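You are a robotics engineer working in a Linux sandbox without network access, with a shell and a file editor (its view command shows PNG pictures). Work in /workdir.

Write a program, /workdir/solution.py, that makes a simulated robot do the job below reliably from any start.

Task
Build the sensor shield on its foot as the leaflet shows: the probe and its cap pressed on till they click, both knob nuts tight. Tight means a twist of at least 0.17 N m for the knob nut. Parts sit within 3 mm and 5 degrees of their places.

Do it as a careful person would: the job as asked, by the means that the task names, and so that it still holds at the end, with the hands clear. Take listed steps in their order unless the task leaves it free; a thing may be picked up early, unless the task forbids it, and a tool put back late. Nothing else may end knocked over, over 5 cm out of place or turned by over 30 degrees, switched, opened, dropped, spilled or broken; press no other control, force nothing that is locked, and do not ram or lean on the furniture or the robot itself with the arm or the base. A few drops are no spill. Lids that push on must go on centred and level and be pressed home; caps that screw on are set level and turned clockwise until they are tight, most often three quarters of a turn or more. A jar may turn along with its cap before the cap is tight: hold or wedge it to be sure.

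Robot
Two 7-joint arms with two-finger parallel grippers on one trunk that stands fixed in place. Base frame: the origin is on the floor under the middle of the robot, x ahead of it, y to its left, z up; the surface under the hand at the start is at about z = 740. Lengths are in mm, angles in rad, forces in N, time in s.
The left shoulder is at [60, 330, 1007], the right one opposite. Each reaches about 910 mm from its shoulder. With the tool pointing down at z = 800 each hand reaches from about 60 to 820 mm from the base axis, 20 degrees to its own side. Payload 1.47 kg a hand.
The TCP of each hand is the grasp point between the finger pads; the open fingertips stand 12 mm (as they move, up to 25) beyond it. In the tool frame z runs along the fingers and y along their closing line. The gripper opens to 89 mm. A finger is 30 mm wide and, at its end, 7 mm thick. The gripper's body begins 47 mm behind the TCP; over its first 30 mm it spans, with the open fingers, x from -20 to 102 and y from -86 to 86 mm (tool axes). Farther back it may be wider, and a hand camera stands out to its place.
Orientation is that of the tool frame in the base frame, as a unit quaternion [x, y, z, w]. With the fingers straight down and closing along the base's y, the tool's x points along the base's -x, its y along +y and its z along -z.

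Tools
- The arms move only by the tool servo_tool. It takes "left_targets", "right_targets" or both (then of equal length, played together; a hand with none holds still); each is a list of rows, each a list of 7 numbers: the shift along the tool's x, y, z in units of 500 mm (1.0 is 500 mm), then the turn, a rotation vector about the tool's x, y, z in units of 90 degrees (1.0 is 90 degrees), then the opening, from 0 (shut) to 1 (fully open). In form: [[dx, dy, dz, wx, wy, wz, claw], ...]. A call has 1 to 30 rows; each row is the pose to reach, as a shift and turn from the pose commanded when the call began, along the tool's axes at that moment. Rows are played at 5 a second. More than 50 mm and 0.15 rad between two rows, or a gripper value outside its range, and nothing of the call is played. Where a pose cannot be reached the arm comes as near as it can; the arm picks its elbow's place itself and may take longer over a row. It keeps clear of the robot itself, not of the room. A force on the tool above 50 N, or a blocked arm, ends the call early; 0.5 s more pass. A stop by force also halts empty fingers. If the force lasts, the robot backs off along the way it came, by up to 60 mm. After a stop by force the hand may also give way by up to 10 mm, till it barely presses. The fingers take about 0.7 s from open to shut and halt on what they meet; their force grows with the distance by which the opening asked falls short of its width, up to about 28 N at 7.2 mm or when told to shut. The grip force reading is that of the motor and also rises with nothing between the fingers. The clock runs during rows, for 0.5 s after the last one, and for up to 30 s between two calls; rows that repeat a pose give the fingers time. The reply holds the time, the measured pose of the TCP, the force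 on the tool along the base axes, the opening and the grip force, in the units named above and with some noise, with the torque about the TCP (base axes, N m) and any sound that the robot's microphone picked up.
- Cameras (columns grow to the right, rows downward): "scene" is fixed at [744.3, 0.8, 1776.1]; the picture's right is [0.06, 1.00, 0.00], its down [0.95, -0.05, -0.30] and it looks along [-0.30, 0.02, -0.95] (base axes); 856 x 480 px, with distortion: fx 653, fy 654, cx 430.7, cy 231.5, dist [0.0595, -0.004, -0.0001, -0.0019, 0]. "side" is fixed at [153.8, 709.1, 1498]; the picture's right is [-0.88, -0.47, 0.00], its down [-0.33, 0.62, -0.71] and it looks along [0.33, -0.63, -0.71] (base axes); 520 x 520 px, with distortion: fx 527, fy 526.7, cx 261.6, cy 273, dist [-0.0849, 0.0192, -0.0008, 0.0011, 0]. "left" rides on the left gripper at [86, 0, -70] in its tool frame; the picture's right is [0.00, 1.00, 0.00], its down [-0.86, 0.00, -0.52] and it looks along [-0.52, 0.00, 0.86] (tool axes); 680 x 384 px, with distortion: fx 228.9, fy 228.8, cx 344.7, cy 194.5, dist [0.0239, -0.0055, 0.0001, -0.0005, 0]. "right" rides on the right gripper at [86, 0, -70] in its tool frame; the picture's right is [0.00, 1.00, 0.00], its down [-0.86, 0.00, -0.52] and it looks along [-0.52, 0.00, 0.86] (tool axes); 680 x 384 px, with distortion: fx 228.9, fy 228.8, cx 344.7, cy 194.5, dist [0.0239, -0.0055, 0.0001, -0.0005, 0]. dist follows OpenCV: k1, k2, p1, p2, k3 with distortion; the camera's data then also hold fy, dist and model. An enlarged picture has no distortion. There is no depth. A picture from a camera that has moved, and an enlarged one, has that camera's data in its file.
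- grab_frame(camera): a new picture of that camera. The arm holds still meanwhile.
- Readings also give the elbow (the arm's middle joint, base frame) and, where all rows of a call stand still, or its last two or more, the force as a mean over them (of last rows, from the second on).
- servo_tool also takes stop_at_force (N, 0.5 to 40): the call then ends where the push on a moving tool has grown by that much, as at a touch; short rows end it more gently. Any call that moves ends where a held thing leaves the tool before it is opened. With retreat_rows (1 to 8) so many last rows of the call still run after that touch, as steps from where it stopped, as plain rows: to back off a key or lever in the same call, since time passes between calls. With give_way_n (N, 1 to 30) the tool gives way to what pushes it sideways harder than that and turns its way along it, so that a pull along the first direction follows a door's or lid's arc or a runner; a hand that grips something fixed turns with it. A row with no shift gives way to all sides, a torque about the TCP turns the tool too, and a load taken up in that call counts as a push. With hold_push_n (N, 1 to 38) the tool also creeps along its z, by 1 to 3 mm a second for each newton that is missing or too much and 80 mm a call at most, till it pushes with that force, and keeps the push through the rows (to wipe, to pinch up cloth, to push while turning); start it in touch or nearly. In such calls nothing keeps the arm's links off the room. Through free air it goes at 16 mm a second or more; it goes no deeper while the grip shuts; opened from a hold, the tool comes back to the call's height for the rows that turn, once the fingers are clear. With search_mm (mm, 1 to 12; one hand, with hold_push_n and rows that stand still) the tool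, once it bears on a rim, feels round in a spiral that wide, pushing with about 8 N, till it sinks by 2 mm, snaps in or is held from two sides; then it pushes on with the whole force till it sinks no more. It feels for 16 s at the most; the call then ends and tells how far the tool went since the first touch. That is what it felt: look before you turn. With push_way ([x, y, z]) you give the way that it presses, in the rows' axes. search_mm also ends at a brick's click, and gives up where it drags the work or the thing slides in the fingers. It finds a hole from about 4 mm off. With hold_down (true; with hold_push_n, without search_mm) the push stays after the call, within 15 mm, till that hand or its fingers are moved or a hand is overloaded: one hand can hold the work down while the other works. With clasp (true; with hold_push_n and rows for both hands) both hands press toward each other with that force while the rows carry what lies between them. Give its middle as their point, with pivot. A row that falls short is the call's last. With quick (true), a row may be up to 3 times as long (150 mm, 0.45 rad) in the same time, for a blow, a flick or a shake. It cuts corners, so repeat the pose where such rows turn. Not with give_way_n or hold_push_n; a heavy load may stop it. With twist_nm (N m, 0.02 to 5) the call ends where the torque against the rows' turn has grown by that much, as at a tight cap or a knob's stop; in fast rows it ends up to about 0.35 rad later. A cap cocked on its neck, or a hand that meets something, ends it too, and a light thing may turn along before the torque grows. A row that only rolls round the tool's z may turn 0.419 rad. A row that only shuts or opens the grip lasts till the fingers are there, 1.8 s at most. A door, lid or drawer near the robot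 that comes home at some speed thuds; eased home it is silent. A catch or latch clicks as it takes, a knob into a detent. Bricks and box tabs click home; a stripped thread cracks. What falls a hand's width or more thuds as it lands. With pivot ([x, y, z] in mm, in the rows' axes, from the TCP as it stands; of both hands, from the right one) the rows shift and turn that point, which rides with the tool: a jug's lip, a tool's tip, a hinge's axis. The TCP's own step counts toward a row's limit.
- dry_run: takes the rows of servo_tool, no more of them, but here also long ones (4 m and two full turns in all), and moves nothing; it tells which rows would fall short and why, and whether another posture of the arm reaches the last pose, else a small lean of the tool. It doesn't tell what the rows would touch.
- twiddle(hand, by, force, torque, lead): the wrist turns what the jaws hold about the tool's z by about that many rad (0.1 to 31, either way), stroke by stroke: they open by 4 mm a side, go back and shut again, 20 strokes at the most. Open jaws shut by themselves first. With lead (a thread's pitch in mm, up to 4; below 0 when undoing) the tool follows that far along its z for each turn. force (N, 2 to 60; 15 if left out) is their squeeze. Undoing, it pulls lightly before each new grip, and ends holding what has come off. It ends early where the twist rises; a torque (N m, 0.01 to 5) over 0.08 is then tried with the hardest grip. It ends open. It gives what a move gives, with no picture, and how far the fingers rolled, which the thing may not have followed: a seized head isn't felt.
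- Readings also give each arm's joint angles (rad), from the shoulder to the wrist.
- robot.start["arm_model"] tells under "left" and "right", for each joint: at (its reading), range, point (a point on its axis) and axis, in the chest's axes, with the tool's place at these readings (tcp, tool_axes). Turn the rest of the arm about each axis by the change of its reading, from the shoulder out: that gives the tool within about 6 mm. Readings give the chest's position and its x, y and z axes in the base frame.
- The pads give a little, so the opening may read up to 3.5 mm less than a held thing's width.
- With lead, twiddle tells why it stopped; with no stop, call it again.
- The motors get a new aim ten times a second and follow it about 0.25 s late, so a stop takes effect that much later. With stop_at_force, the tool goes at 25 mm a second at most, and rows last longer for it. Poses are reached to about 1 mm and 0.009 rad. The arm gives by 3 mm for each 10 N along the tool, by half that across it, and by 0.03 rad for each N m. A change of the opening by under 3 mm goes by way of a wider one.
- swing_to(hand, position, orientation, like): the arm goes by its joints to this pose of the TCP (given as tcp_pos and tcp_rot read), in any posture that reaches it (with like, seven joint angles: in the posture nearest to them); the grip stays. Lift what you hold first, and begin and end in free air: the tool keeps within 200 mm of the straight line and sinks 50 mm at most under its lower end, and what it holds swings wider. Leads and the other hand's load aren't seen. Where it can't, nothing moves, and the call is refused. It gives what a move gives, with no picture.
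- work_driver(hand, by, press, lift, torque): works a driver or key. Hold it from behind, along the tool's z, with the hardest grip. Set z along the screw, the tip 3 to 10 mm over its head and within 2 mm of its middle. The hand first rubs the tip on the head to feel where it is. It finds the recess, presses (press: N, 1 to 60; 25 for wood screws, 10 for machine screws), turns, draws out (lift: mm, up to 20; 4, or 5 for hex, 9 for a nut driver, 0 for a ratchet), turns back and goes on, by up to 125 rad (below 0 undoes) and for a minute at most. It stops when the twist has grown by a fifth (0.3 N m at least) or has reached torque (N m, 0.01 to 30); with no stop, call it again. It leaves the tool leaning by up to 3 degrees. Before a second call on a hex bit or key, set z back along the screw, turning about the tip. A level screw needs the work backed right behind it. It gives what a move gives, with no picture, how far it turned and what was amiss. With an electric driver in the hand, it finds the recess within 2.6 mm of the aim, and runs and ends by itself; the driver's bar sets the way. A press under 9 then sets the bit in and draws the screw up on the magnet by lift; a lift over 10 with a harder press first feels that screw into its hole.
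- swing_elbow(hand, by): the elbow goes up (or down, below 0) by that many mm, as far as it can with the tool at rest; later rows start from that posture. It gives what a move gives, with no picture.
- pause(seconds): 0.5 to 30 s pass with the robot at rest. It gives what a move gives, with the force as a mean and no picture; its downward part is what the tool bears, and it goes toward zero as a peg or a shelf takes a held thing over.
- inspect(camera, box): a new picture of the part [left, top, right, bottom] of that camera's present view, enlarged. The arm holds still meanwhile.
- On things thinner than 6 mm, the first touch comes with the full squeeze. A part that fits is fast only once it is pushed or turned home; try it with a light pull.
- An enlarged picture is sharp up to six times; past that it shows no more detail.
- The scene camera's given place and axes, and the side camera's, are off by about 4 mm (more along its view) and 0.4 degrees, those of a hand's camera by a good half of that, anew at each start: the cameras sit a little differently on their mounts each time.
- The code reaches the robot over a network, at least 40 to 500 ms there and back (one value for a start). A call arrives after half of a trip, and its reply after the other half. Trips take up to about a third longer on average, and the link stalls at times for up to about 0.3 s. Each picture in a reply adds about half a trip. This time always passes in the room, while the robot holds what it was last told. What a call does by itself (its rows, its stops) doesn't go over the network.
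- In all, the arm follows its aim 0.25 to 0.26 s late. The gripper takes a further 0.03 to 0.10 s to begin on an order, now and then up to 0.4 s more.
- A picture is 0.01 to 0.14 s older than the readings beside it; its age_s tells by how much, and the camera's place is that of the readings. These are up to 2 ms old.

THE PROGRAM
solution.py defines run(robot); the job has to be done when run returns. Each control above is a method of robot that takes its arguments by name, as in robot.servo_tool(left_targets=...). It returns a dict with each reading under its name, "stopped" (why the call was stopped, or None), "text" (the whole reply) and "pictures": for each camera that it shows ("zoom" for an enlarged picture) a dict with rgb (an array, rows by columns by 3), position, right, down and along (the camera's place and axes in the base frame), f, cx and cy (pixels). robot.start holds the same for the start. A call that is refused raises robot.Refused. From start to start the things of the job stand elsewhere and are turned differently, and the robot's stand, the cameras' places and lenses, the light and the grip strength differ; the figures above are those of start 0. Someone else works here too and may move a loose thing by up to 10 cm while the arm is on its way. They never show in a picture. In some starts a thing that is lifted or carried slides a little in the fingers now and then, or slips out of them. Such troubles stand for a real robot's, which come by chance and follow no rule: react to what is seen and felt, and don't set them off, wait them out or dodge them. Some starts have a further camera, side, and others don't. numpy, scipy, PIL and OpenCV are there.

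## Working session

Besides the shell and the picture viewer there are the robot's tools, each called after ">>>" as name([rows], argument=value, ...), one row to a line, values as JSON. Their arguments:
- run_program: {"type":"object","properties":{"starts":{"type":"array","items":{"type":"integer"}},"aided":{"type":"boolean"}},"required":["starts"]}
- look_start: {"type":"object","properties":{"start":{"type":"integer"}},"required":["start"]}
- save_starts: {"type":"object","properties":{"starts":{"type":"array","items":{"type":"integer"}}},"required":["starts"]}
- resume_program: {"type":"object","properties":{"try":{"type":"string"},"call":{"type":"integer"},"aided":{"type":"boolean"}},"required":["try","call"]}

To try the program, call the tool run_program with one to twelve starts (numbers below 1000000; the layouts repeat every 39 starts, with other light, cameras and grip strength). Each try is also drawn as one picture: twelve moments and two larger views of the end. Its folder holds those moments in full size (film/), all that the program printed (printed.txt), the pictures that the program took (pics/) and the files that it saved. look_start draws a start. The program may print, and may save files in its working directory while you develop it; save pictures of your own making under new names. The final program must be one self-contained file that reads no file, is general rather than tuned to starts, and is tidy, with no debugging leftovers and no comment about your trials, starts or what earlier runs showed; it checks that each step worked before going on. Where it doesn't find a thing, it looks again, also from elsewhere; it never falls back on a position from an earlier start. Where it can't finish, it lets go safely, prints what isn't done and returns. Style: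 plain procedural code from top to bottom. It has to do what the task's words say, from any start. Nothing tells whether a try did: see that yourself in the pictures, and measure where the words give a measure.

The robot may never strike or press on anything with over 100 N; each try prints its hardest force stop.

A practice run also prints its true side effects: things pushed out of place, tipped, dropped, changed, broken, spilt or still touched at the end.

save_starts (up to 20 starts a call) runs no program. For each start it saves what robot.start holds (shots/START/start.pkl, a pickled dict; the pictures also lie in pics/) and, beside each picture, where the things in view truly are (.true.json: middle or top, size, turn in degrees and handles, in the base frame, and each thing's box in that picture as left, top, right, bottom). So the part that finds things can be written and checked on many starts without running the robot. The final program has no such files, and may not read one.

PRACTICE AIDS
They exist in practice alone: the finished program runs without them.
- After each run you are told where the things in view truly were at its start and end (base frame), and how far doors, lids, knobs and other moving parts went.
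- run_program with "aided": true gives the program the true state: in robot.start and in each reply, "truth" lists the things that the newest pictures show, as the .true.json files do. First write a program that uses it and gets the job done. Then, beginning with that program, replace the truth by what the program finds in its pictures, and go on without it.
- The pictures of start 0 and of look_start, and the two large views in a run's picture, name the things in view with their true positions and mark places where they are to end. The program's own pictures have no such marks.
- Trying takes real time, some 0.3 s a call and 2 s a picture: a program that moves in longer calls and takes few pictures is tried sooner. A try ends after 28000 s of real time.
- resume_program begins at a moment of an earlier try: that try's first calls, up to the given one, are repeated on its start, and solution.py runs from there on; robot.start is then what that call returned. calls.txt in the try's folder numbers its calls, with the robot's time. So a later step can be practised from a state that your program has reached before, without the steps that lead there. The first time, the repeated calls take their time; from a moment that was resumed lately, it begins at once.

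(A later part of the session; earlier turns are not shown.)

```bash
cd /workdir; cat dev/p3_map.py dev/p4_plan.py
```

```text
# ---------------------------------------------------------------- the table as a height map

def disc(size):
    return cv2.getStructuringElement(cv2.MORPH_ELLIPSE, (size, size))


def seen_as(views, mask_of, z):
    """The cells that show in some view as a given mask, taken at one height."""
    points = plane(z)
    return np.any([sample(mask_of(view).astype(np.float32), project(view, points)) > 0.5 for view in views], axis=0)


def part_pixels(view):
    masks = [silhouette(view, part, 2.0) for part in find_parts(view) if part["rating"] > 0.21]
    return np.any(masks + [np.zeros(view["rgb"].shape[:2], bool)], axis=0)


def open_ground(view):
    return materials(view)["wood"] + materials(view)["mat"] + part_pixels(view) > 0


def peg_pixels(view):
    return (materials(view)["mat"] + materials(view)["grey"] + part_pixels(view)) == 0


def map_ground(views):
    """Heights of all that is no part: table, mat, the mat's pegs, and whatever stands round the mat."""
    mat, (low, high) = world["mat"].astype(np.uint8), world["mat limits"]
    ground = np.where(mat, MAT_Z, TABLE_Z).astype(np.float32)
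    pegs = seen_as(views, peg_pixels, MAT_Z + 5) & ~seen_as(views, lambda view: materials(view)["mat"], MAT_Z + 5)
    ground[ndimage.binary_opening(pegs & (cv2.erode(mat, disc(17)) > 0), np.ones((2, 2)))] = MAT_Z + 10
    x, y, _ = plane(0).transpose(2, 0, 1)
    beside = (y < low[1]) | (y > high[1])
    taken = np.where(beside, ~seen_as(views, open_ground, TABLE_Z + 80), ~seen_as(views, open_ground, TABLE_Z))
    taken = ndimage.binary_fill_holes(cv2.morphologyEx((taken & (x > low[0])).astype(np.uint8), cv2.MORPH_CLOSE, disc(15)))
    taken = (cv2.morphologyEx(taken.astype(np.uint8), cv2.MORPH_OPEN, disc(41)) > 0) & (cv2.dilate(mat, disc(29)) == 0)
    ground[taken] = TABLE_Z + np.where(beside, 88, np.minimum(60 + 3.5 * np.cumsum(taken, axis=0), 260))[taken]
    ground[np.hypot(x, y) < 110] = 1100
    world["ground"] = ground


def paint(heights, part):
    """Raise a height map to the top of a part."""
    reach = int(radius(part["kind"]) + length(part["kind"]) / 2) + 2
    x, y = cells(middle(part))
    window = heights[max(x - reach, 0):x + reach, max(y - reach, 0):y + reach]
    steps = np.indices(window.shape).transpose(1, 2, 0) + [max(x - reach, 0), max(y - reach, 0)] + MAP_CORNER - part["base"][:2]
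    corners = np.array(SHAPES[part["kind"]][0], float)
    if upright(part):
        across = np.linalg.norm(steps, axis=-1)
        rim = np.maximum.accumulate(corners[::-1, 1]) + 1e-3 * np.arange(len(corners))
        top = np.interp(across, rim, corners[::-1, 0], right=-999)
    elif on_end(part):
        top = np.where(np.linalg.norm(steps, axis=-1) < radius(part["kind"]), 0, -999)
    else:
        along, across = steps @ part["axes"][:2, 2], steps @ np.cross(UP, part["axes"][:, 2])[:2]
        thickness = np.interp(along, *corners.T, left=0, right=0)
        top = np.where(abs(across) < thickness, np.sqrt(abs(thickness ** 2 - across ** 2)), -999)
    np.maximum(window, part["base"][2] + top, out=window, casting="unsafe")


def rods(foot):
    return [standing("rod", foot["base"] + side * ROD_SPAN * foot["axes"][:, 0] + ROD_TOP * UP) for side in (1, -1)]


def height_map(*without):
    """The heights of everything but some parts, with a narrow and with a wide margin round each thing."""
    heights = world["ground"].copy()
    for part in world["parts"] + world["built"] + world["rods"]:
        if not any(part is other for other in without):
            paint(heights, part)
    return [cv2.dilate(heights, disc(size)) for size in (5, 13)]


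# ---------------------------------------------------------------- the hand among the things

def box_points(x, y, z, spacing):
    """Points on the faces of a box."""
    ticks = [np.linspace(low, high, int((high - low) / spacing) + 2) for low, high in (x, y, z)]
    points = np.stack(np.meshgrid(*ticks), -1).reshape(-1, 3)
    return points[((points == points.min(0)) | (points == points.max(0))).any(1)]


@functools.cache
def hand_points(width):
    """Points on the gripper, its camera and the wrist, in the tool's axes."""
    gap, tip = width / 2, fingertip(width)
    finger = [box_points((-15, 15), (gap, gap + 7), (tip - 40, tip), 3.5),
              box_points((-10, 10), (gap + 7, gap + 14), (tip - 48, tip - 7), 5)]
    finger += [box_points((-13, 13), (gap + out, gap + out + 8), (tip - 40 - 0.55 * out, tip - 35 - 0.55 * out), 6)
               for out in range(14, 48, 8)]
    finger = np.vstack(finger)
    body = [box_points((-23, 23), (-54, 54), (-80, -45), 6), box_points((-38, 38), (-54, 54), (-150, -80), 9),
            box_points((-55, -30), (-19, 19), (-118, -75), 7), box_points((68, 106), (-24, 24), (-95, -55), 7),
            box_points((38, 68), (-8, 8), (-125, -85), 7), box_points((-60, 60), (-60, 60), (-300, -150), 25)]
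    return np.vstack([finger, finger * [1, -1, 1]] + body)


def load_points(held):
    """Points on a held part, in the tool's axes."""
    circle = np.array([heading(angle) for angle in range(0, 360, 10)])
    points = np.vstack([circle * across + height * UP for height, across in SHAPES[held["kind"]][0]])
    return held["base"] + points @ held["axes"].T


def riding_points(hand):
    """Points on a hand and on what it holds."""
    held = world[hand]["held"]
    return np.vstack([hand_points(round(opening(hand)))] + ([load_points(held)] if held else []))


def headroom(heights, points, place, axes):
    """How far points that ride with the tool could go down from a pose before they touch something."""
    points = place + points @ axes.T
    return float((points[:, 2] - heights[cells(points)]).min())


def raised(place, height):
    return np.array([place[0], place[1], max(place[2], height)])


def route(hand, place, axes, height):
    """Postures along the way to a pose, with both ends raised to a height; none where that is out of reach."""
    start, start_axes = tool(hand)
    first = np.array(world[hand + "_joint angles"]) if height < start[2] + 4 else posture(hand, raised(start, height), start_axes)
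    last = posture(hand, raised(place, height), axes)
    return [] if first is None or last is None else list(np.linspace(first, last, 25))


def cross_over(hand, place, axes):
    """Swing to a pose, in stages where the robot will not do it in one; tells whether nothing stopped the arm."""
    postures = route(hand, place, axes, 0)
    try:
        return swing(hand, place, axes, postures[-1])
    except Trouble:
        return (all(swing(hand, *forward(hand, joints)[:2], joints) for joints in postures[6:-1:6])
                and swing(hand, place, axes, postures[-1]))


def travel(hand, place, axes):
    """Bring the tool to a pose over everything on the table: up as far as needed, across, and down."""
    heights = np.maximum(cv2.dilate(height_map()[1], np.ones((25, 25), np.uint8)), MAT_Z + 20)
    points = riding_points(hand)
    best, best_room = None, -np.inf
    for height in np.arange(min(tool(hand)[0][2], place[2]), 1180, 20):
        room = min((headroom(heights, points, *forward(hand, joints)[:2]) for joints in route(hand, place, axes, height)), default=-np.inf)
        if room > best_room + 3:
            best, best_room = height, room
        if best_room > 22:
            break
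    if best is None:
        raise Trouble(f"the {hand} hand finds no way to {place.round()}")
    world[hand]["parked"] = False
    if (best > tool(hand)[0][2] + 1 and slide(hand, raised(tool(hand)[0], best))["stopped"]
            or not cross_over(hand, raised(place, best), axes)
            or best > place[2] + 1 and slide(hand, place, axes)["stopped"]
            or np.linalg.norm(tool(hand)[0] - place) > 8):
        raise Trouble(f"the {hand} hand did not get to {place.round()}")


def park(hand):
    """Take a hand out to its own side, clear of the other."""
    if not world[hand]["parked"]:
        side = 1 if hand == "left" else -1
        travel(hand, shoulder(hand) + 350 * heading(side * 45) + 20 * UP, attitude(side * 135))
        world[hand]["parked"] = True


def make_way_for(hand):
    park(HANDS[1 - HANDS.index(hand)])


# ---------------------------------------------------------------- looking round

def overview(hand, point):
    """A wide view of the table round a point, from well above it."""
    make_way_for(hand)
    away = (point - shoulder(hand)) * [1, 1, 0]
    place = raised(point - unit(away) * (np.linalg.norm(away) - np.clip(np.linalg.norm(away), 290, 640)), 1000)
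    yaw = max(0, bearing(away) + 20) if hand == "left" else min(0, bearing(away) - 20)
    if opening(hand) < 80 and not world[hand]["held"]:
        slide(hand, width=FULL_OPENING)
    travel(hand, place, attitude(yaw))
    return enlarge(hand, [133, 0, 547, 234])


def survey(look=lambda hand, point: [overview(hand, point)]):
    """Views that cover the mat and the table round it, from other places each time."""
    low, high = world["mat limits"]
    shift = 50 * min(world["surveys"], 1) * heading(137 * world["surveys"])
    world["surveys"] += 1
    points = [np.array([high[0] + x, (low[1] + high[1]) / 2 + y, MAT_Z]) + shift
              for x, y in ((-250, -330), (-60, -330), (-60, 0), (-250, 0), (-250, 330), (-60, 330))]
    return [view for point in points for view in look("right" if point[1] < 0 else "left", point)]


def overview_and_details(hand, point):
    """A wide view, and enlarged ones of the small things in it that are hard to make out."""
    view = overview(hand, point)
    doubtful = [part for part in loose_parts(view, 0.1) if part["kind"] not in LARGE and part["rating"] < 0.35]
    return [view] + [look_at(hand, middle(part), 45) for part in doubtful[:5]]


def loose_parts(view, least=0.17):
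    """The parts in a view that lie on the mat or the table."""
    tower = np.any([silhouette(view, part) for part in world["built"]], axis=0).astype(np.float32)
    return [part for part in find_parts(view) if part["kind"] != "foot" and part["rating"] > least
            and world["ground"][cells(middle(part))] < MAT_Z + 20 and sample(tower, project(view, middle(part)[None]))[0] < 0.5
            and np.linalg.norm((middle(part) - world["built"][0]["base"])[:2]) > radius("foot") + radius(part["kind"]) - 4]


def take_stock(views):
    """List the loose parts anew from some views."""
    parts = [part for view in views for part in loose_parts(view)]
    world["parts"] = distinct(sorted(parts, key=lambda part: -part["rating"] / part["grain"] ** 0.3))


def find_foot(views):
    """The foot, turned to where its rods show."""
    feet = [(part, view) for view in views for part in find_parts(view) if part["kind"] == "foot" and part["rating"] > 0.25]
    if not feet:
        raise Trouble("the foot is not in sight")
    base = max(feet, key=lambda found: found[0]["rating"])[0]["base"]
    return max((standing("foot", base, yaw) for yaw in range(0, 180, 5)), key=lambda foot: sum(
        fit(view, rod, level_moves(4), 2)["score"] for rod in rods(foot) for _, view in feet))


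def foot_views(hand, foot):
    """Views of the socket and the rods from all round."""
    make_way_for(hand)
    centre, views = foot["base"] + 80 * UP, []
    for index, angle in enumerate(range(30, 360, 60)):
        for tilt in ((0, -20, 35), (35, 0, -20), (-20, 0, 35))[index % 3]:
            axes = attitude(bearing(centre - shoulder(hand)) + angle, tilt)
            ray = axes @ unit(np.array([-0.35, 0, 1]))
            place = centre - axes @ CAMERA_PLACE - ray * (110 - axes[2] @ -CAMERA_PLACE) / -ray[2]
            if posture(hand, place, axes) is not None and headroom(height_map()[1], hand_points(89), place, axes) > 20:
                travel(hand, place, axes)
                views.append(look_at(hand, [rod["base"] for rod in rods(foot)] + [foot["base"] + 20 * UP], 18))
                break
    return views


def calibrate(hand, views, foot):
    """Find how a hand's camera sits on its mount, and the foot's pose as that hand has it."""
    def landmarks(values):
        posed = standing("foot", foot["base"] + values[6:9], bearing(foot["axes"][:, 0]) + values[9])
        return [dict(posed, kind="socket", base=posed["base"] + 23 * UP)] + rods(posed)

    def misses(values):
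        marks = landmarks(values)
        errors = []
        for picture, index, pixel in matches:
            view, point = mounted(hand, picture, values[:6], np.zeros(3)), marks[index]["base"]
            errors += list((project(view, point) - pixel) * pixel_size(view, point) / 0.15)
        return np.r_[errors, values / [3, 3, 3, 6, 6, 6, 10, 10, 3, 10]]

    values = np.zeros(10)
    for reach in (11.0, 6.0, 3.0, 1.0):
        matches = []
        for view in (mounted(hand, view["picture"], values[:6], np.zeros(3)) for view in views):
            for index, mark in enumerate(landmarks(values)):
                mark = scan(view, mark, reach)
                if mark["score"] > 0.15:
                    matches.append((view["picture"], index, project(view, mark["base"])))
        values = least_squares(misses, values, loss="soft_l1" if reach > 5 else "cauchy", f_scale=2.0).x
    if (abs(misses(values)[:-10].reshape(-1, 2)).max(1) < 4).sum() < 8:
        raise Trouble(f"the {hand} camera cannot make out the rods")
    world[hand]["mount"] = values[:6]
    return standing("foot", foot["base"] + values[6:9], bearing(foot["axes"][:, 0]) + values[9])


def get_bearings():
    """Map the table, calibrate both cameras on the foot, and list the parts."""
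    world.update(parts=[], built=[], rods=[], ground=np.full(MAP_SIZE, 900, np.float32))
    map_mat([mounted(hand, world["pictures"][hand]) for hand in HANDS])
    views = survey()
    map_mat(views)
    foot = find_foot(views)
    map_ground(views)
    world.update(built=[foot], rods=rods(foot))
    feet = {hand: calibrate(hand, foot_views(hand, foot), foot) for hand in HANDS}
    yaw = np.mean([bearing(posed["axes"][:, 0] @ foot["axes"]) for posed in feet.values()]) + bearing(foot["axes"][:, 0])
    foot = standing("foot", [*feet["left"]["base"][:2], MAT_Z], yaw)
    for hand in HANDS:
        world[hand]["bias"] = feet[hand]["base"] - foot["base"]
    world.update(built=[foot], rods=rods(foot))
    views = [mounted(view["hand"], view["picture"]) for view in views]
    map_mat(views)
    map_ground(views)
    take_stock(views)


# ---------------------------------------------------------------- choosing how to take and to put a part

# For each kind: the band of heights that the pads may take, its width, and the fingertips' height when it stands.
GRIPS = {
    "spacer": (0.0, 16.0, 14.0, 3.0),
    "nut": (3.8, 18.0, 23.0, 7.0),
    "probe": (0.0, 26.0, 16.0, 11.0),
    "cap": (0.0, 27.0, 18.8, 9.0),
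    "ring": (14.0, 24.0, 50.0, 15.5),
    "roof": (14.0, 26.0, 16.0, 15.5),
}
RELEASE = 7.0


def in_tool(part, place, axes):
    return dict(part, base=(part["base"] - place) @ axes, axes=axes.T @ part["axes"])


def in_room(held, place, axes):
    return dict(held, base=place + axes @ held["base"], axes=axes @ held["axes"])


def tool_pose(held, goal):
    """The tool's pose that puts a held part in a given pose."""
    axes = goal["axes"] @ held["axes"].T
    return goal["base"] - axes @ held["base"], axes


def grip_middle(part):
    low, high = GRIPS[part["kind"]][:2]
    return part["base"] + part["axes"][:, 2] * (low + high) / 2


def by_the_ends(held):
    return abs(held["axes"][1, 2]) > 0.7


def grip_width(held):
    return length(held["kind"]) if by_the_ends(held) else GRIPS[held["kind"]][2]


def bite(held):
    """A measure, in square mm, of how much of a part lies well within the pads."""
    low, high = GRIPS[held["kind"]][:2]
    points = np.arange(low + 0.25, high, 0.5)[:, None] * UP
    if by_the_ends(held):
        points = 5 * np.array([heading(angle) for angle in range(0, 360, 15)])
    x, _, z = (held["base"] + points @ held["axes"].T).T
    return float(np.clip(np.minimum(15 - abs(x), fingertip(grip_width(held)) - z), 0, 5).sum() / 2)


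def ways_to_take(part):
    """Yaws, tilts, offsets and spare openings of the hand, each after its cost, the plainest first."""
    kind, own_yaw = part["kind"], bearing(part["axes"][:, 0 if on_end(part) else 2])
    if kind in LARGE:
        yaws = [(abs(skew) / 30, own_yaw + skew + half) for skew in (0, -12, 12, -24, 24) for half in (0, 180)]
    elif on_end(part):
        yaws = [(0, yaw) for yaw in range(0, 360, 15)]
    else:
        yaws = [(0, own_yaw), (0, own_yaw + 180)] + [(2, own_yaw + 90), (2, own_yaw - 90)] * (kind in ("spacer", "nut"))
    offsets = (0, -4, 4, -8, 8, -11, 11) if on_end(part) else range(-18, 19, 2)
    return sorted((cost + abs(tilt) / 20 + abs(offset) / 8 + (spare < 10), yaw, tilt, offset, spare) for cost, yaw in yaws
                  for tilt in (0, -10, 10, -20, 20, -30, 30, 45, 60) for offset in offsets for spare in (10, 5))


def way_key(part, yaw, tilt):
    return part["kind"], round(yaw / 15) % 24, tilt, *(middle(part)[:2] // 10)


def grasp(part, maps, yaw, tilt, offset, spare):
    """The tool's pose for one way to take a part, as low as is wanted and there is room for; or None."""
    axes = attitude(yaw, tilt)
    width = grip_width(in_tool(part, np.zeros(3), axes))
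    corners = np.array([[-15, 0, fingertip(width)], [15, 0, fingertip(width)]]) @ axes.T
    edge = corners[0] + (corners[1] - corners[0]) * (0.5 - 0.4 * np.clip(tilt / 20, -1, 1))
    place = grip_middle(part) + heading(yaw) * offset - edge
    place[2] = bottom(part) + (GRIPS[part["kind"]][3] if upright(part) else 1.2) - corners[:, 2].min()
    points = np.vstack([hand_points(round(width)), hand_points(round(width + spare))])
    place[2] += max(0.0, 1.0 - headroom(maps[0], points, place, axes))
    held = in_tool(part, place, axes)
    if bite(held) < 12:
        return None
    cost = 70 / bite(held) + 1.5 * (headroom(maps[1], points, place, axes) < 0) + 15 * max(0.0, 0.27 - part["rating"])
    return {"part": part, "place": place, "axes": axes, "width": width + spare, "held": held, "cost": cost}


def lookout(take, maps):
    """A place for the tool, short of a grasp, from where the camera has a clear view of the part; or None."""
    axes, target = take["axes"], middle(take["part"]) + 8 * UP
    place = target - axes[:, 2] * (70 + 0.5 * radius(take["part"]["kind"]) + length(take["part"]["kind"]) / 2)
    points = hand_points(round(take["width"]))
    place[2] += max(0.0, 20 - headroom(np.maximum(maps[1], target[2]), points, place, axes))
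    line = np.linspace(target, place + axes @ CAMERA_PLACE, 60)[8:]
    return place if (line[:, 2] > maps[0][cells(line)]).all() else None


def way_to_put(held, goal, maps):
    """The tool's lowest pose over a goal, and its cost; or None where the hand has no room."""
    place, axes = tool_pose(held, goal)
    if abs(axes[2, 1]) > 0.1 or axes[2, 2] > 0.1 or axes[2, 0] < -0.8:
        return None
    if goal["how"] == "screw" and (axes[2, 2] > -0.999 or abs(held["base"][0]) > 1.5):
        return None
    points = np.vstack([hand_points(round(grip_width(held))), hand_points(round(grip_width(held) + RELEASE))])
    short = max(0.0, 0.8 - headroom(maps[0], points, place, axes))
    if short > goal["may fall"]:
        return None
    cramped = headroom(maps[1], points, place + short * UP, axes) < -0.5
    hidden = goal["how"] == "press" and abs(axes[:, 1] @ world["built"][0]["axes"][:, 0]) < 0.2
    return {"goal": goal, "put place": place + short * UP, "put axes": axes,
            "put cost": short / (20 if goal["how"] == "thread" else 3) + 1.5 * cramped + 0.7 * hidden}


def best_move(part, goals, bound=14.0):
    """The cheapest way for one hand to take a part and put it in one of some poses, if any is under a bound."""
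    maps, best = height_map(part), None
    put_maps = [maps[0], height_map(part, *[rod for rod in world["rods"] if overlap(rod, goals[0])])[1]]
    hands = [hand for hand in HANDS if all(
        np.linalg.norm((middle(thing) - shoulder(hand))[:2]) < 900 for thing in (part, goals[0]))]
    puts = {}
    for cost, *way in ways_to_take(part):
        if cost + 1 >= bound:
            break
        take = None if way_key(part, *way[:2]) in world["failed"] else grasp(part, maps, *way)
        if take is None or cost + take["cost"] >= bound:
            continue
        key = np.r_[take["held"]["axes"][:, 2], grip_middle(take["held"])].round(2).tobytes()
        if key not in puts or part["kind"] in LARGE or goals[0]["how"] == "rest":
            puts[key] = sorted(filter(None, (way_to_put(take["held"], goal, put_maps) for goal in goals)), key=lambda put: put["put cost"])
        if not puts[key] or cost + take["cost"] + puts[key][0]["put cost"] >= bound:
            continue
        take["lookout"] = lookout(take, maps)
        for hand in hands if take["lookout"] is not None else ():
            joints = posture(hand, take["place"], take["axes"])
            if joints is None or posture(hand, take["lookout"], take["axes"]) is None:
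                continue
            start = cost + take["cost"] + 0.7 * world[hand]["parked"] + 0.2 * min(2.0, abs(joints - world[hand + "_joint angles"]).max())
            for put in puts[key]:
                if start + put["put cost"] >= bound:
                    break
                if hand not in put:
                    over = put["put place"] + UP * max(put["goal"]["entry"] + 15, 40)
                    put[hand] = None if posture(hand, over, put["put axes"]) is None else posture(hand, put["put place"], put["put axes"])
                total = np.inf if put[hand] is None else start + put["put cost"] + 0.25 * abs(put[hand] - joints).max()
                if total < bound:
                    best, bound = {**take, **put, "hand": hand, "total": total, "way": way, "goals": goals}, total - 0.05
    return best and dict(best, goal=dict(best["goal"], axes=best["put axes"] @ best["held"]["axes"]))


def aim_at(part, how, entry=0.0, may_fall=0.0):
    """A goal: a part's pose, how it gets there, from what height it is guided, and how far it may slide by itself."""
    return dict(part, **{"how": how, "entry": entry, "may fall": may_fall}, rating=1.0)


def turned(goal, step=15):
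    return [dict(goal, axes=turn(np.radians(yaw) * UP) @ goal["axes"]) for yaw in range(0, 360, step)]


def free_spots(part):
    """Bare places on the mat with room for a part and the fingers, the handiest first."""
    bare = cv2.distanceTransform((world["mat"] & (height_map(part)[0] <= MAT_Z)).astype(np.uint8), cv2.DIST_L2, 3)[::5, ::5]
    points, foot = plane(MAT_Z, 5), world["built"][0]["base"]
    need = radius(part["kind"]) + (2 if part["kind"] in LARGE else 14)
    reach = np.max([np.linalg.norm((points - shoulder(hand))[..., :2], axis=-1) for hand in HANDS], axis=0)
    merit = (np.minimum(bare, need + 25) + 0.4 * np.minimum(np.linalg.norm(points - foot, axis=-1), 150)
             - 0.3 * np.maximum(reach - 640, 0) - 0.03 * np.linalg.norm(points - middle(part), axis=-1))
    merit[bare < need] = -np.inf
    spots = []
    while len(spots) < 5 and merit.max() > -np.inf:
        spots.append(points[np.unravel_index(merit.argmax(), merit.shape)].astype(float))
        merit[np.linalg.norm(points - spots[-1], axis=-1) < 60] = -np.inf
    return spots


def rests(kind, spot, stand, step):
    """Poses in which a part can be set down on a spot."""
    part = standing(kind, spot) if stand else lying(kind, spot + radius(kind) * UP, 0)
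    return [aim_at(moved(part, np.r_[0, 0, 0, np.radians(yaw) * UP]), "rest", may_fall=3.0 if stand else 1.0)
            for yaw in range(0, 360, step)]


def with_part_at(part, pose, plan):
    """What a plan gives once a part has been moved to another pose."""
    parts = world["parts"]
    world["parts"] = [other for other in parts if other is not part] + [pose]
    result = plan(pose)
    world["parts"] = parts
    return result


def relay_move(part, goals):
    """A move to a free spot from where the part is easier to take on: a nut is stood up, other parts keep their lie."""
    kind = part["kind"]
    for spot in free_spots(part):
        if upright(part) or kind == "nut":
            poses = rests(kind, spot, True, 30)
            fit_poses = poses if kind in LARGE else poses[:1]
            ready = [pose for pose in fit_poses if with_part_at(part, pose, lambda pose: best_move(pose, goals, 6.0))]
            move = ready and best_move(part, ready if kind in LARGE else poses)
            if move:
                return move
    for spot in [] if upright(part) else free_spots(part):
        onward = rests(kind, spot, True, 30) if kind == "nut" else goals
        ready = [pose for pose in rests(kind, spot, False, 30) if with_part_at(part, pose, lambda pose: best_move(pose, onward, 9.0))]
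        move = ready and best_move(part, ready)
        if move:
            return move
    return None


def next_move(parts, goals):
    """The best move for one of some parts: straight to the goal, by way of a free spot, or a neighbour out of the way."""
    best = None
    for part in parts:
        best = best_move(part, goals, best["total"] - 0.1 if best else 9.0) or best
    for part in [] if best else parts:
        best = best or relay_move(part, goals) or best_move(part, goals)
    for part in [] if best else parts:
        for other in world["parts"]:
            gap = np.linalg.norm(middle(other) - middle(part)) - radius(other["kind"]) - radius(part["kind"])
            if other is not part and gap < 25:
                for spot in free_spots(other)[:2]:
                    best = best or best_move(other, rests(other["kind"], spot, upright(other), 30))
    return best


# ---------------------------------------------------------------- the leaflet's steps

PITCH = 18.4


def steps(foot):
    """The parts in the leaflet's order, each as the poses in which it may end."""
    base, yaw = foot["base"], bearing(foot["axes"][:, 0])
    rod_tops = [rod["base"] for rod in rods(foot)]
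    plan = [("the probe", turned(aim_at(standing("probe", base + 16 * UP), "press", 7.0))),
            ("the cap", turned(aim_at(standing("cap", base + 43 * UP), "press", 20.0)))]
    for level in range(5):
        seat = 16 + level * PITCH
        for top in rod_tops:
            spacer = standing("spacer", top + (seat - ROD_TOP) * UP)
            plan.append((f"a spacer of level {level + 1}", turned(aim_at(spacer, "thread", ROD_TOP - seat, ROD_TOP - seat - 13))))
        plate = standing("ring" if level < 4 else "roof", base + (seat + 4) * UP, yaw)
        plan.append((f"ring {level + 1}" if level < 4 else "the roof", turned(aim_at(plate, "thread", ROD_TOP - seat - 16, 4.0), 180)))
    for top in rod_tops:
        nut = standing("nut", top + (16 + 5 * PITCH - ROD_TOP) * UP)
        plan.append(("a knob nut", turned(aim_at(nut, "screw", ROD_TOP - 16 - 5 * PITCH))))
    return plan
```

```bash
cd /workdir; sed -n 1,330p dev/p5_work.py
```

```text
# ---------------------------------------------------------------- keeping track of the loose parts

KIT = {"probe": 1, "cap": 1, "spacer": 10, "ring": 4, "roof": 1, "nut": 2}


def in_plain_view(view, part, heights):
    """Whether neither the picture's edge, nor the fingers, nor a taller thing hides some of a part."""
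    points = outline(part, view["position"])[0]
    line = np.linspace(middle(part), view["position"], 80)
    line = line[np.linalg.norm((line - middle(part))[:, :2], axis=1) > radius(part["kind"]) + length(part["kind"]) / 2 + 4]
    return bool(in_sight(view, points).mean() > 0.95 and past_fingers(view, points).mean() > 0.75
                and (line[:, 2] > heights[cells(line)]).all())


def update_parts(view):
    """Bring the list of loose parts up to date with what a view shows."""
    heights = height_map()[0]
    plain, hidden, glimpsed = [], [], []
    for part in loose_parts(view):
        (plain if in_plain_view(view, part, heights) else glimpsed).append(part)
    for part in world["parts"]:
        if in_plain_view(view, part, heights):
            plain.append(refitted(view, part))
        else:
            hidden.append(part)
    plain = sorted((part for part in plain if part["rating"] > 0.15), key=lambda part: -part["rating"])
    world["parts"] = distinct(plain + hidden + [part for part in glimpsed if part["rating"] > 0.3])


def forget(part):
    world["parts"] = [other for other in world["parts"] if not overlap(other, part)]


def tally(kind):
    return sum(part["kind"] == kind and part["rating"] > 0.2 for part in world["parts"] + world["built"][1:])


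def missing(kind):
    return tally(kind) < KIT[kind]


def search_for(kind, hand, point):
    """Look round a point for a part that is not where it was, then over the whole table."""
    for view in overview_and_details(hand, point):
        update_parts(view)
    if missing(kind):
        take_stock(survey(overview_and_details))


def look_closely(move):
    """Look at a move's part from close by; gives the part as it shows there, or None."""
    hand, part = move["hand"], move["part"]
    make_way_for(hand)
    travel(hand, move["lookout"], move["axes"])
    view = look_at(hand, bulk(part), radius(part["kind"]) + 35)
    readings = [refitted(view, part)] + [other for other in find_parts(view) if overlap(other, part)]
    if part["kind"] not in LARGE:
        readings.append(small_part(view, project(view, bulk(part)), part["kind"]))
    seen = max(readings, key=lambda reading: reading["rating"])
    update_parts(view)
    forget(part)
    if seen["rating"] > 0.16:
        forget(seen)
        world["parts"].append(seen)
    return seen if seen["rating"] > 0.16 and seen["kind"] == part["kind"] else None


def line_up(goals):
    """Choose the next move, and look at its part until the picture bears the choice out."""
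    kind, move, surveys = goals[0]["kind"], None, 0
    for _ in range(12):
        move = move or next_move([part for part in world["parts"] if part["kind"] == kind], goals)
        if move is None:
            if surveys == 2:
                break
            surveys += 1
            take_stock(survey(overview_and_details))
            continue
        last, part = move, look_closely(move)
        move = part and best_move(part, last["goals"], last["total"] + 3)
        if part is None and missing(last["part"]["kind"]):
            search_for(last["part"]["kind"], last["hand"], middle(last["part"]))
        if move and move["hand"] == last["hand"] and np.linalg.norm(turn_between(move["axes"], last["axes"])) < 0.6:
            return move
    raise Trouble(f"no {kind} is found that a hand can take")


# ---------------------------------------------------------------- keeping track of the foot

def rod_marks():
    """What shows where each rod is: its tip, or the nut on it."""
    return [next((part for part in world["built"] if part["kind"] == "nut" and overlap(part, rod)), rod) for rod in world["rods"]]


def carried(part, old, new, angle):
    """A part after a level move that takes one point to another and turns by an angle about it."""
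    spin = turn(np.radians(angle) * UP)
    return dict(part, base=old + (new - old) * [1, 1, 0] + spin @ (part["base"] - old), axes=spin @ part["axes"])


def shift_foot(old, new, angle):
    """Note that the foot has moved, with all that is on it or on its way there."""
    for name in ("built", "rods"):
        world[name] = [carried(part, old, new, angle) for part in world[name]]
    for arm in (world[hand] for hand in HANDS):
        if arm["goal"] and arm["goal"]["how"] != "rest":
            arm["goal"] = carried(arm["goal"], old, new, angle)


def follow_rods(view, reach):
    """Note where the foot stands, if a view shows both its rods near where they were."""
    seen = [scan(view, mark, reach, 0.025) for mark in rod_marks()]
    old, new = (np.array([mark["base"] for mark in marks]) for marks in (rod_marks(), seen))
    if min(mark["score"] for mark in seen) < 0.18 or abs(np.linalg.norm((new[0] - new[1])[:2]) - 2 * ROD_SPAN) > 1.0:
        return False
    shift_foot(old.mean(0), new.mean(0), (bearing(new[0] - new[1]) - bearing(old[0] - old[1]) + 180) % 360 - 180)
    return True


def find_tower(hand):
    """Find the foot anew from well above, by the uppermost large part on it and by the rods."""
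    steps = np.mgrid[-120:121:3, -120:121:3].reshape(2, -1).T
    moves = np.column_stack([steps, np.zeros((len(steps), 4))])
    for shift in (0, -110, 110):
        top = [part for part in world["built"] if part["kind"] in LARGE][-1]
        view = overview(hand, top["base"] + [0, shift, 0])
        values, shares, _ = evidence(view, top, moves, 5)
        places = distinct([moved(top, move) for move in moves[np.argsort(-(values @ shares))[:200]]])[:3]
        guesses = [(fit(view, place, level_moves(3))["base"], angle) for place in places for angle in range(-90, 90, 4)]
        base, angle = max(guesses, key=lambda guess: sum(
            fit(view, carried(mark, top["base"], *guess), level_moves(2), 2)["score"] for mark in rod_marks()))
        shift_foot(top["base"], base, angle)
        if follow_rods(view, 3):
            return
        shift_foot(base, top["base"], -angle)
    raise Trouble("the rods are not in sight")


def shows_rods(hand, place, axes):
    """Whether the camera would see both rods well, past the fingers and what they hold."""
    view, held = view_from(hand, place, axes), world[hand]["held"]
    points = np.vstack([middle(mark) + (radius(mark["kind"]) + 6) * np.vstack([np.eye(3), -np.eye(3)]) for mark in rod_marks()])
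    if held and silhouette(view, in_room(held, place, axes))[tuple(np.clip(project(view, points), 0, [679, 383]).astype(int).T[::-1])].any():
        return False
    return bool(in_sight(view, points).all() and past_fingers(view, points).all() and unit(view["position"] - points)[:, 2].min() > 0.6)


def rod_lookouts(hand, place, axes):
    """Free poses near a given one from which the camera sees both rods, the nearest first."""
    heights, points = height_map()[1], riding_points(hand)
    for distance, rise, angle in itertools.product((0, 35, 70, 105, 135), (0, 40), range(0, 360, 45)):
        spot = place + distance * heading(angle) + rise * UP
        if ((distance or not angle) and shows_rods(hand, spot, axes) and headroom(heights, points, spot, axes) > 15
                and posture(hand, spot, axes) is not None):
            yield spot, axes


def look_at_rods(hand, poses):
    """Whether a look from near one of some poses, or else from over the foot, shows the rods near where they were."""
    over = world["built"][0]["base"] + (ROD_TOP + 75) * UP
    poses = poses + [(over, attitude(bearing(over - shoulder(hand)) + yaw)) for yaw in (0, 70, -70)]
    lookouts = (lookout for pose in poses for lookout in itertools.islice(rod_lookouts(hand, *pose), 0, 4, 3))
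    for place, axes in itertools.islice(lookouts, 3):
        travel(hand, place, axes)
        if follow_rods(look_at(hand, [middle(mark) for mark in rod_marks()], 18), 5):
            return True
    return False


def check_foot(hand, place, axes):
    """See where the foot now stands, from near a pose over it."""
    if not look_at_rods(hand, [(place, axes)]):
        find_tower(hand)
        if not look_at_rods(hand, []):
            raise Trouble("the rods do not show from close by")


# ---------------------------------------------------------------- taking a part

def glide(hand, place, axes, width=None):
    """A short straight move, raised where something is in the way, with the fingers going to a width."""
    heights, points = height_map()[1], np.vstack([riding_points(hand), hand_points(round(width or opening(hand)))])
    start, start_axes = tool(hand)
    spin = turn_between(start_axes, axes)
    if np.linalg.norm(spin) > 0.7 or np.linalg.norm((place - start)[:2]) > 170:
        travel(hand, place, axes)
    else:
        way = [(start + share * (place - start), turn(share * spin) @ start_axes) for share in np.linspace(0, 1, 20)]
        rise = 5 - min(headroom(heights, points, *pose) for pose in way)
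        if rise > 0:
            slide(hand, start + rise * UP, start_axes)
            slide(hand, place + rise * UP, axes)
    if slide(hand, place, axes, width, rest=2)["stopped"]:
        raise Trouble(f"the {hand} hand was stopped on its way")


def squared_up(held):
    """A part as the flat pads leave it: midway between them, with its axis along them or across."""
    axis = held["axes"][:, 2]
    wanted = unit(axis * ([0, 1, 0] if by_the_ends(held) else [1, 0, 1]))
    held = moved(held, np.r_[0, 0, 0, np.cross(axis, wanted)])
    return dict(held, base=held["base"] - middle(held) * [0, 1, 0])


def holds(hand):
    held = world[hand]["held"]
    return held is not None and -3.5 < opening(hand) - grip_width(held) < 1.5


def seen_in_hand(view, held, spread):
    """How a view shows the held part; spread says how far it may have shifted along each of the base's axes."""
    part, side = in_room(held, *view["tool"]), view["tool"][1][:, 1]
    across = np.cross(side, unit(middle(part) - view["position"]))
    shifts = [np.r_[2.5 * max(spread) * across, 0, 0, 0], np.r_[0.8 * side, 0, 0, 0]]
    seen = fit(view, part, shifts, pull=0.2)
    tipped = fit(view, seen, shifts + [np.r_[0, 0, 0, 0.35 * side]], pull=0.2)
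    if tipped["score"] > 1.15 * seen["score"] + 0.03:
        seen = tipped
    if seen["kind"] in LARGE:
        seen = fit(view, seen, [np.r_[0, 0, 0, 0.07 * seen["axes"][:, 2]]], pull=0.01)
    ray, shift = unit(middle(seen) - view["position"]) / spread, (middle(seen) - middle(part)) / spread
    return in_tool(moved(seen, np.r_[-(shift @ ray) / (ray @ ray) * ray * spread, 0, 0, 0]), *view["tool"])


def pick_up(move):
    hand, part, place, axes = move["hand"], move["part"], move["place"], move["axes"]
    points = np.vstack([hand_points(round(opening(hand))), hand_points(round(move["width"]))])
    over = place + UP * max(0.0, 7 - headroom(height_map()[1], points, place, axes))
    glide(hand, over, axes, move["width"])
    settle(hand, over, axes, 0.7)
    if not nudge(hand, place - over, stop_at_force=5)["stopped"]:
        settle(hand, place, axes, 1.0)
    if tool(hand)[0][2] > place[2] + 2.5:
        world["failed"].add(way_key(part, *move["way"][:2]))
        raise Trouble(f"the fingers met something on their way to the {part['kind']}")
    slide(hand, width=0)
    view = look_at(hand, outline(part, tool(hand)[0] + axes @ CAMERA_PLACE)[0], 6)
    forget(part)
    world[hand]["held"] = seen_in_hand(view, squared_up(in_tool(part, *tool(hand))), np.array([1.2, 1.2, 0.2]))
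    if holds(hand):
        nudge(hand, 20 * UP)
    if not holds(hand):
        raise Trouble(f"the {part['kind']} is not between the fingers")


# ---------------------------------------------------------------- putting a part

TIGHT_TWIST = 0.26


def held_part(hand):
    return in_room(world[hand]["held"], *tool(hand))


def height_over(hand):
    """How far the held part is above its goal."""
    return float(middle(held_part(hand))[2] - middle(world[hand]["goal"])[2])


def over_goal(hand, height):
    place, axes = tool_pose(world[hand]["held"], world[hand]["goal"])
    return place + height * UP, axes


def lower(hand, height, force, step=1.5):
    """Bring the held part down to a height over its goal, in short rows, so that a touch ends the move gently."""
    return nudge(hand, (height - height_over(hand)) * UP, stop_at_force=force, step=step)


def check_grip(hand):
    if not holds(hand):
        raise Trouble(f"the {world[hand]['held']['kind']} has left the fingers")


def take_aim(hand, offset=np.zeros(3)):
    """See how the part sits in the fingers, and bring it to just over where its goal begins to guide it."""
    arm = world[hand]
    check_grip(hand)
    view = look_at(hand, outline(held_part(hand), view_from(hand, *tool(hand))["position"])[0], 8)
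    arm["held"] = seen_in_hand(view, arm["held"], np.array([0.4, 0.4, 3.0]))
    place, axes = over_goal(hand, arm["goal"]["entry"] + 3)
    if posture(hand, place, axes) is None or not way_to_put(arm["held"], dict(arm["goal"], **{"may fall": arm["goal"]["may fall"] + 2}), height_map()):
        raise Trouble(f"the {arm['held']['kind']} has shifted too far in the fingers")
    slide(hand, place + offset, axes, stop_at_force=5)
    settle(hand, place + offset, axes, 0.35)


def peck(hand, height, depth, force):
    """Lower the held part over a rod, towards a height; where it bears on the tip, lift it and try a little to one side."""
    arm = world[hand]
    side = tool(hand)[1][:, 1]
    for ahead, aside in ((0, 0), (0, 0), (1.3, 0), (-1.3, 0), (0, 1.3), (0, -1.3), (2.6, 0), (-2.6, 0)):
        take_aim(hand, ahead * np.cross(side, UP) + aside * side)
        lower(hand, height, force)
        check_grip(hand)
        excess = height_over(hand) - arm["goal"]["entry"]
        if excess < -depth:
            return
        ray = middle(held_part(hand)) - view_from(hand, *tool(hand))["position"]
        arm["held"] = in_tool(moved(held_part(hand), np.r_[-ray / ray[2] * (excess - np.clip(excess, -3, 0.5)), 0, 0, 0]), *tool(hand))
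        nudge(hand, 22 * UP)
        check_foot(hand, *tool(hand))
        glide(hand, *over_goal(hand, arm["goal"]["entry"] + 12))
    raise Trouble(f"the {arm['held']['kind']} does not go over the rod")


def push_home(hand, clicks):
    """Push down till so many catches have clicked, then ease off without pulling; tells whether they hold."""
    for _ in range(20):
        nudge(hand, -1.5 * UP, rest=2)
        force = world[hand + "_wrist_force"][2]
        if force > (12 if world["clicks"] >= clicks else 22):
            break
    nudge(hand, UP * max(0.0, force - 6) / 1.3, step=2.0)
    return world["clicks"] >= clicks


def press_on(hand):
    """Press the held part on till it clicks."""
    arm = world[hand]
    for _ in range(3):
        take_aim(hand)
        for _ in range(3):
            if height_over(hand) > 3.5:
                lower(hand, 2, 4, 1.0)
        if height_over(hand) > 3.5:
            slide(hand, rest=4, hold_push_n=12, search_mm=3, push_way=(-tool(hand)[1][2]).tolist())
        check_grip(hand)
```

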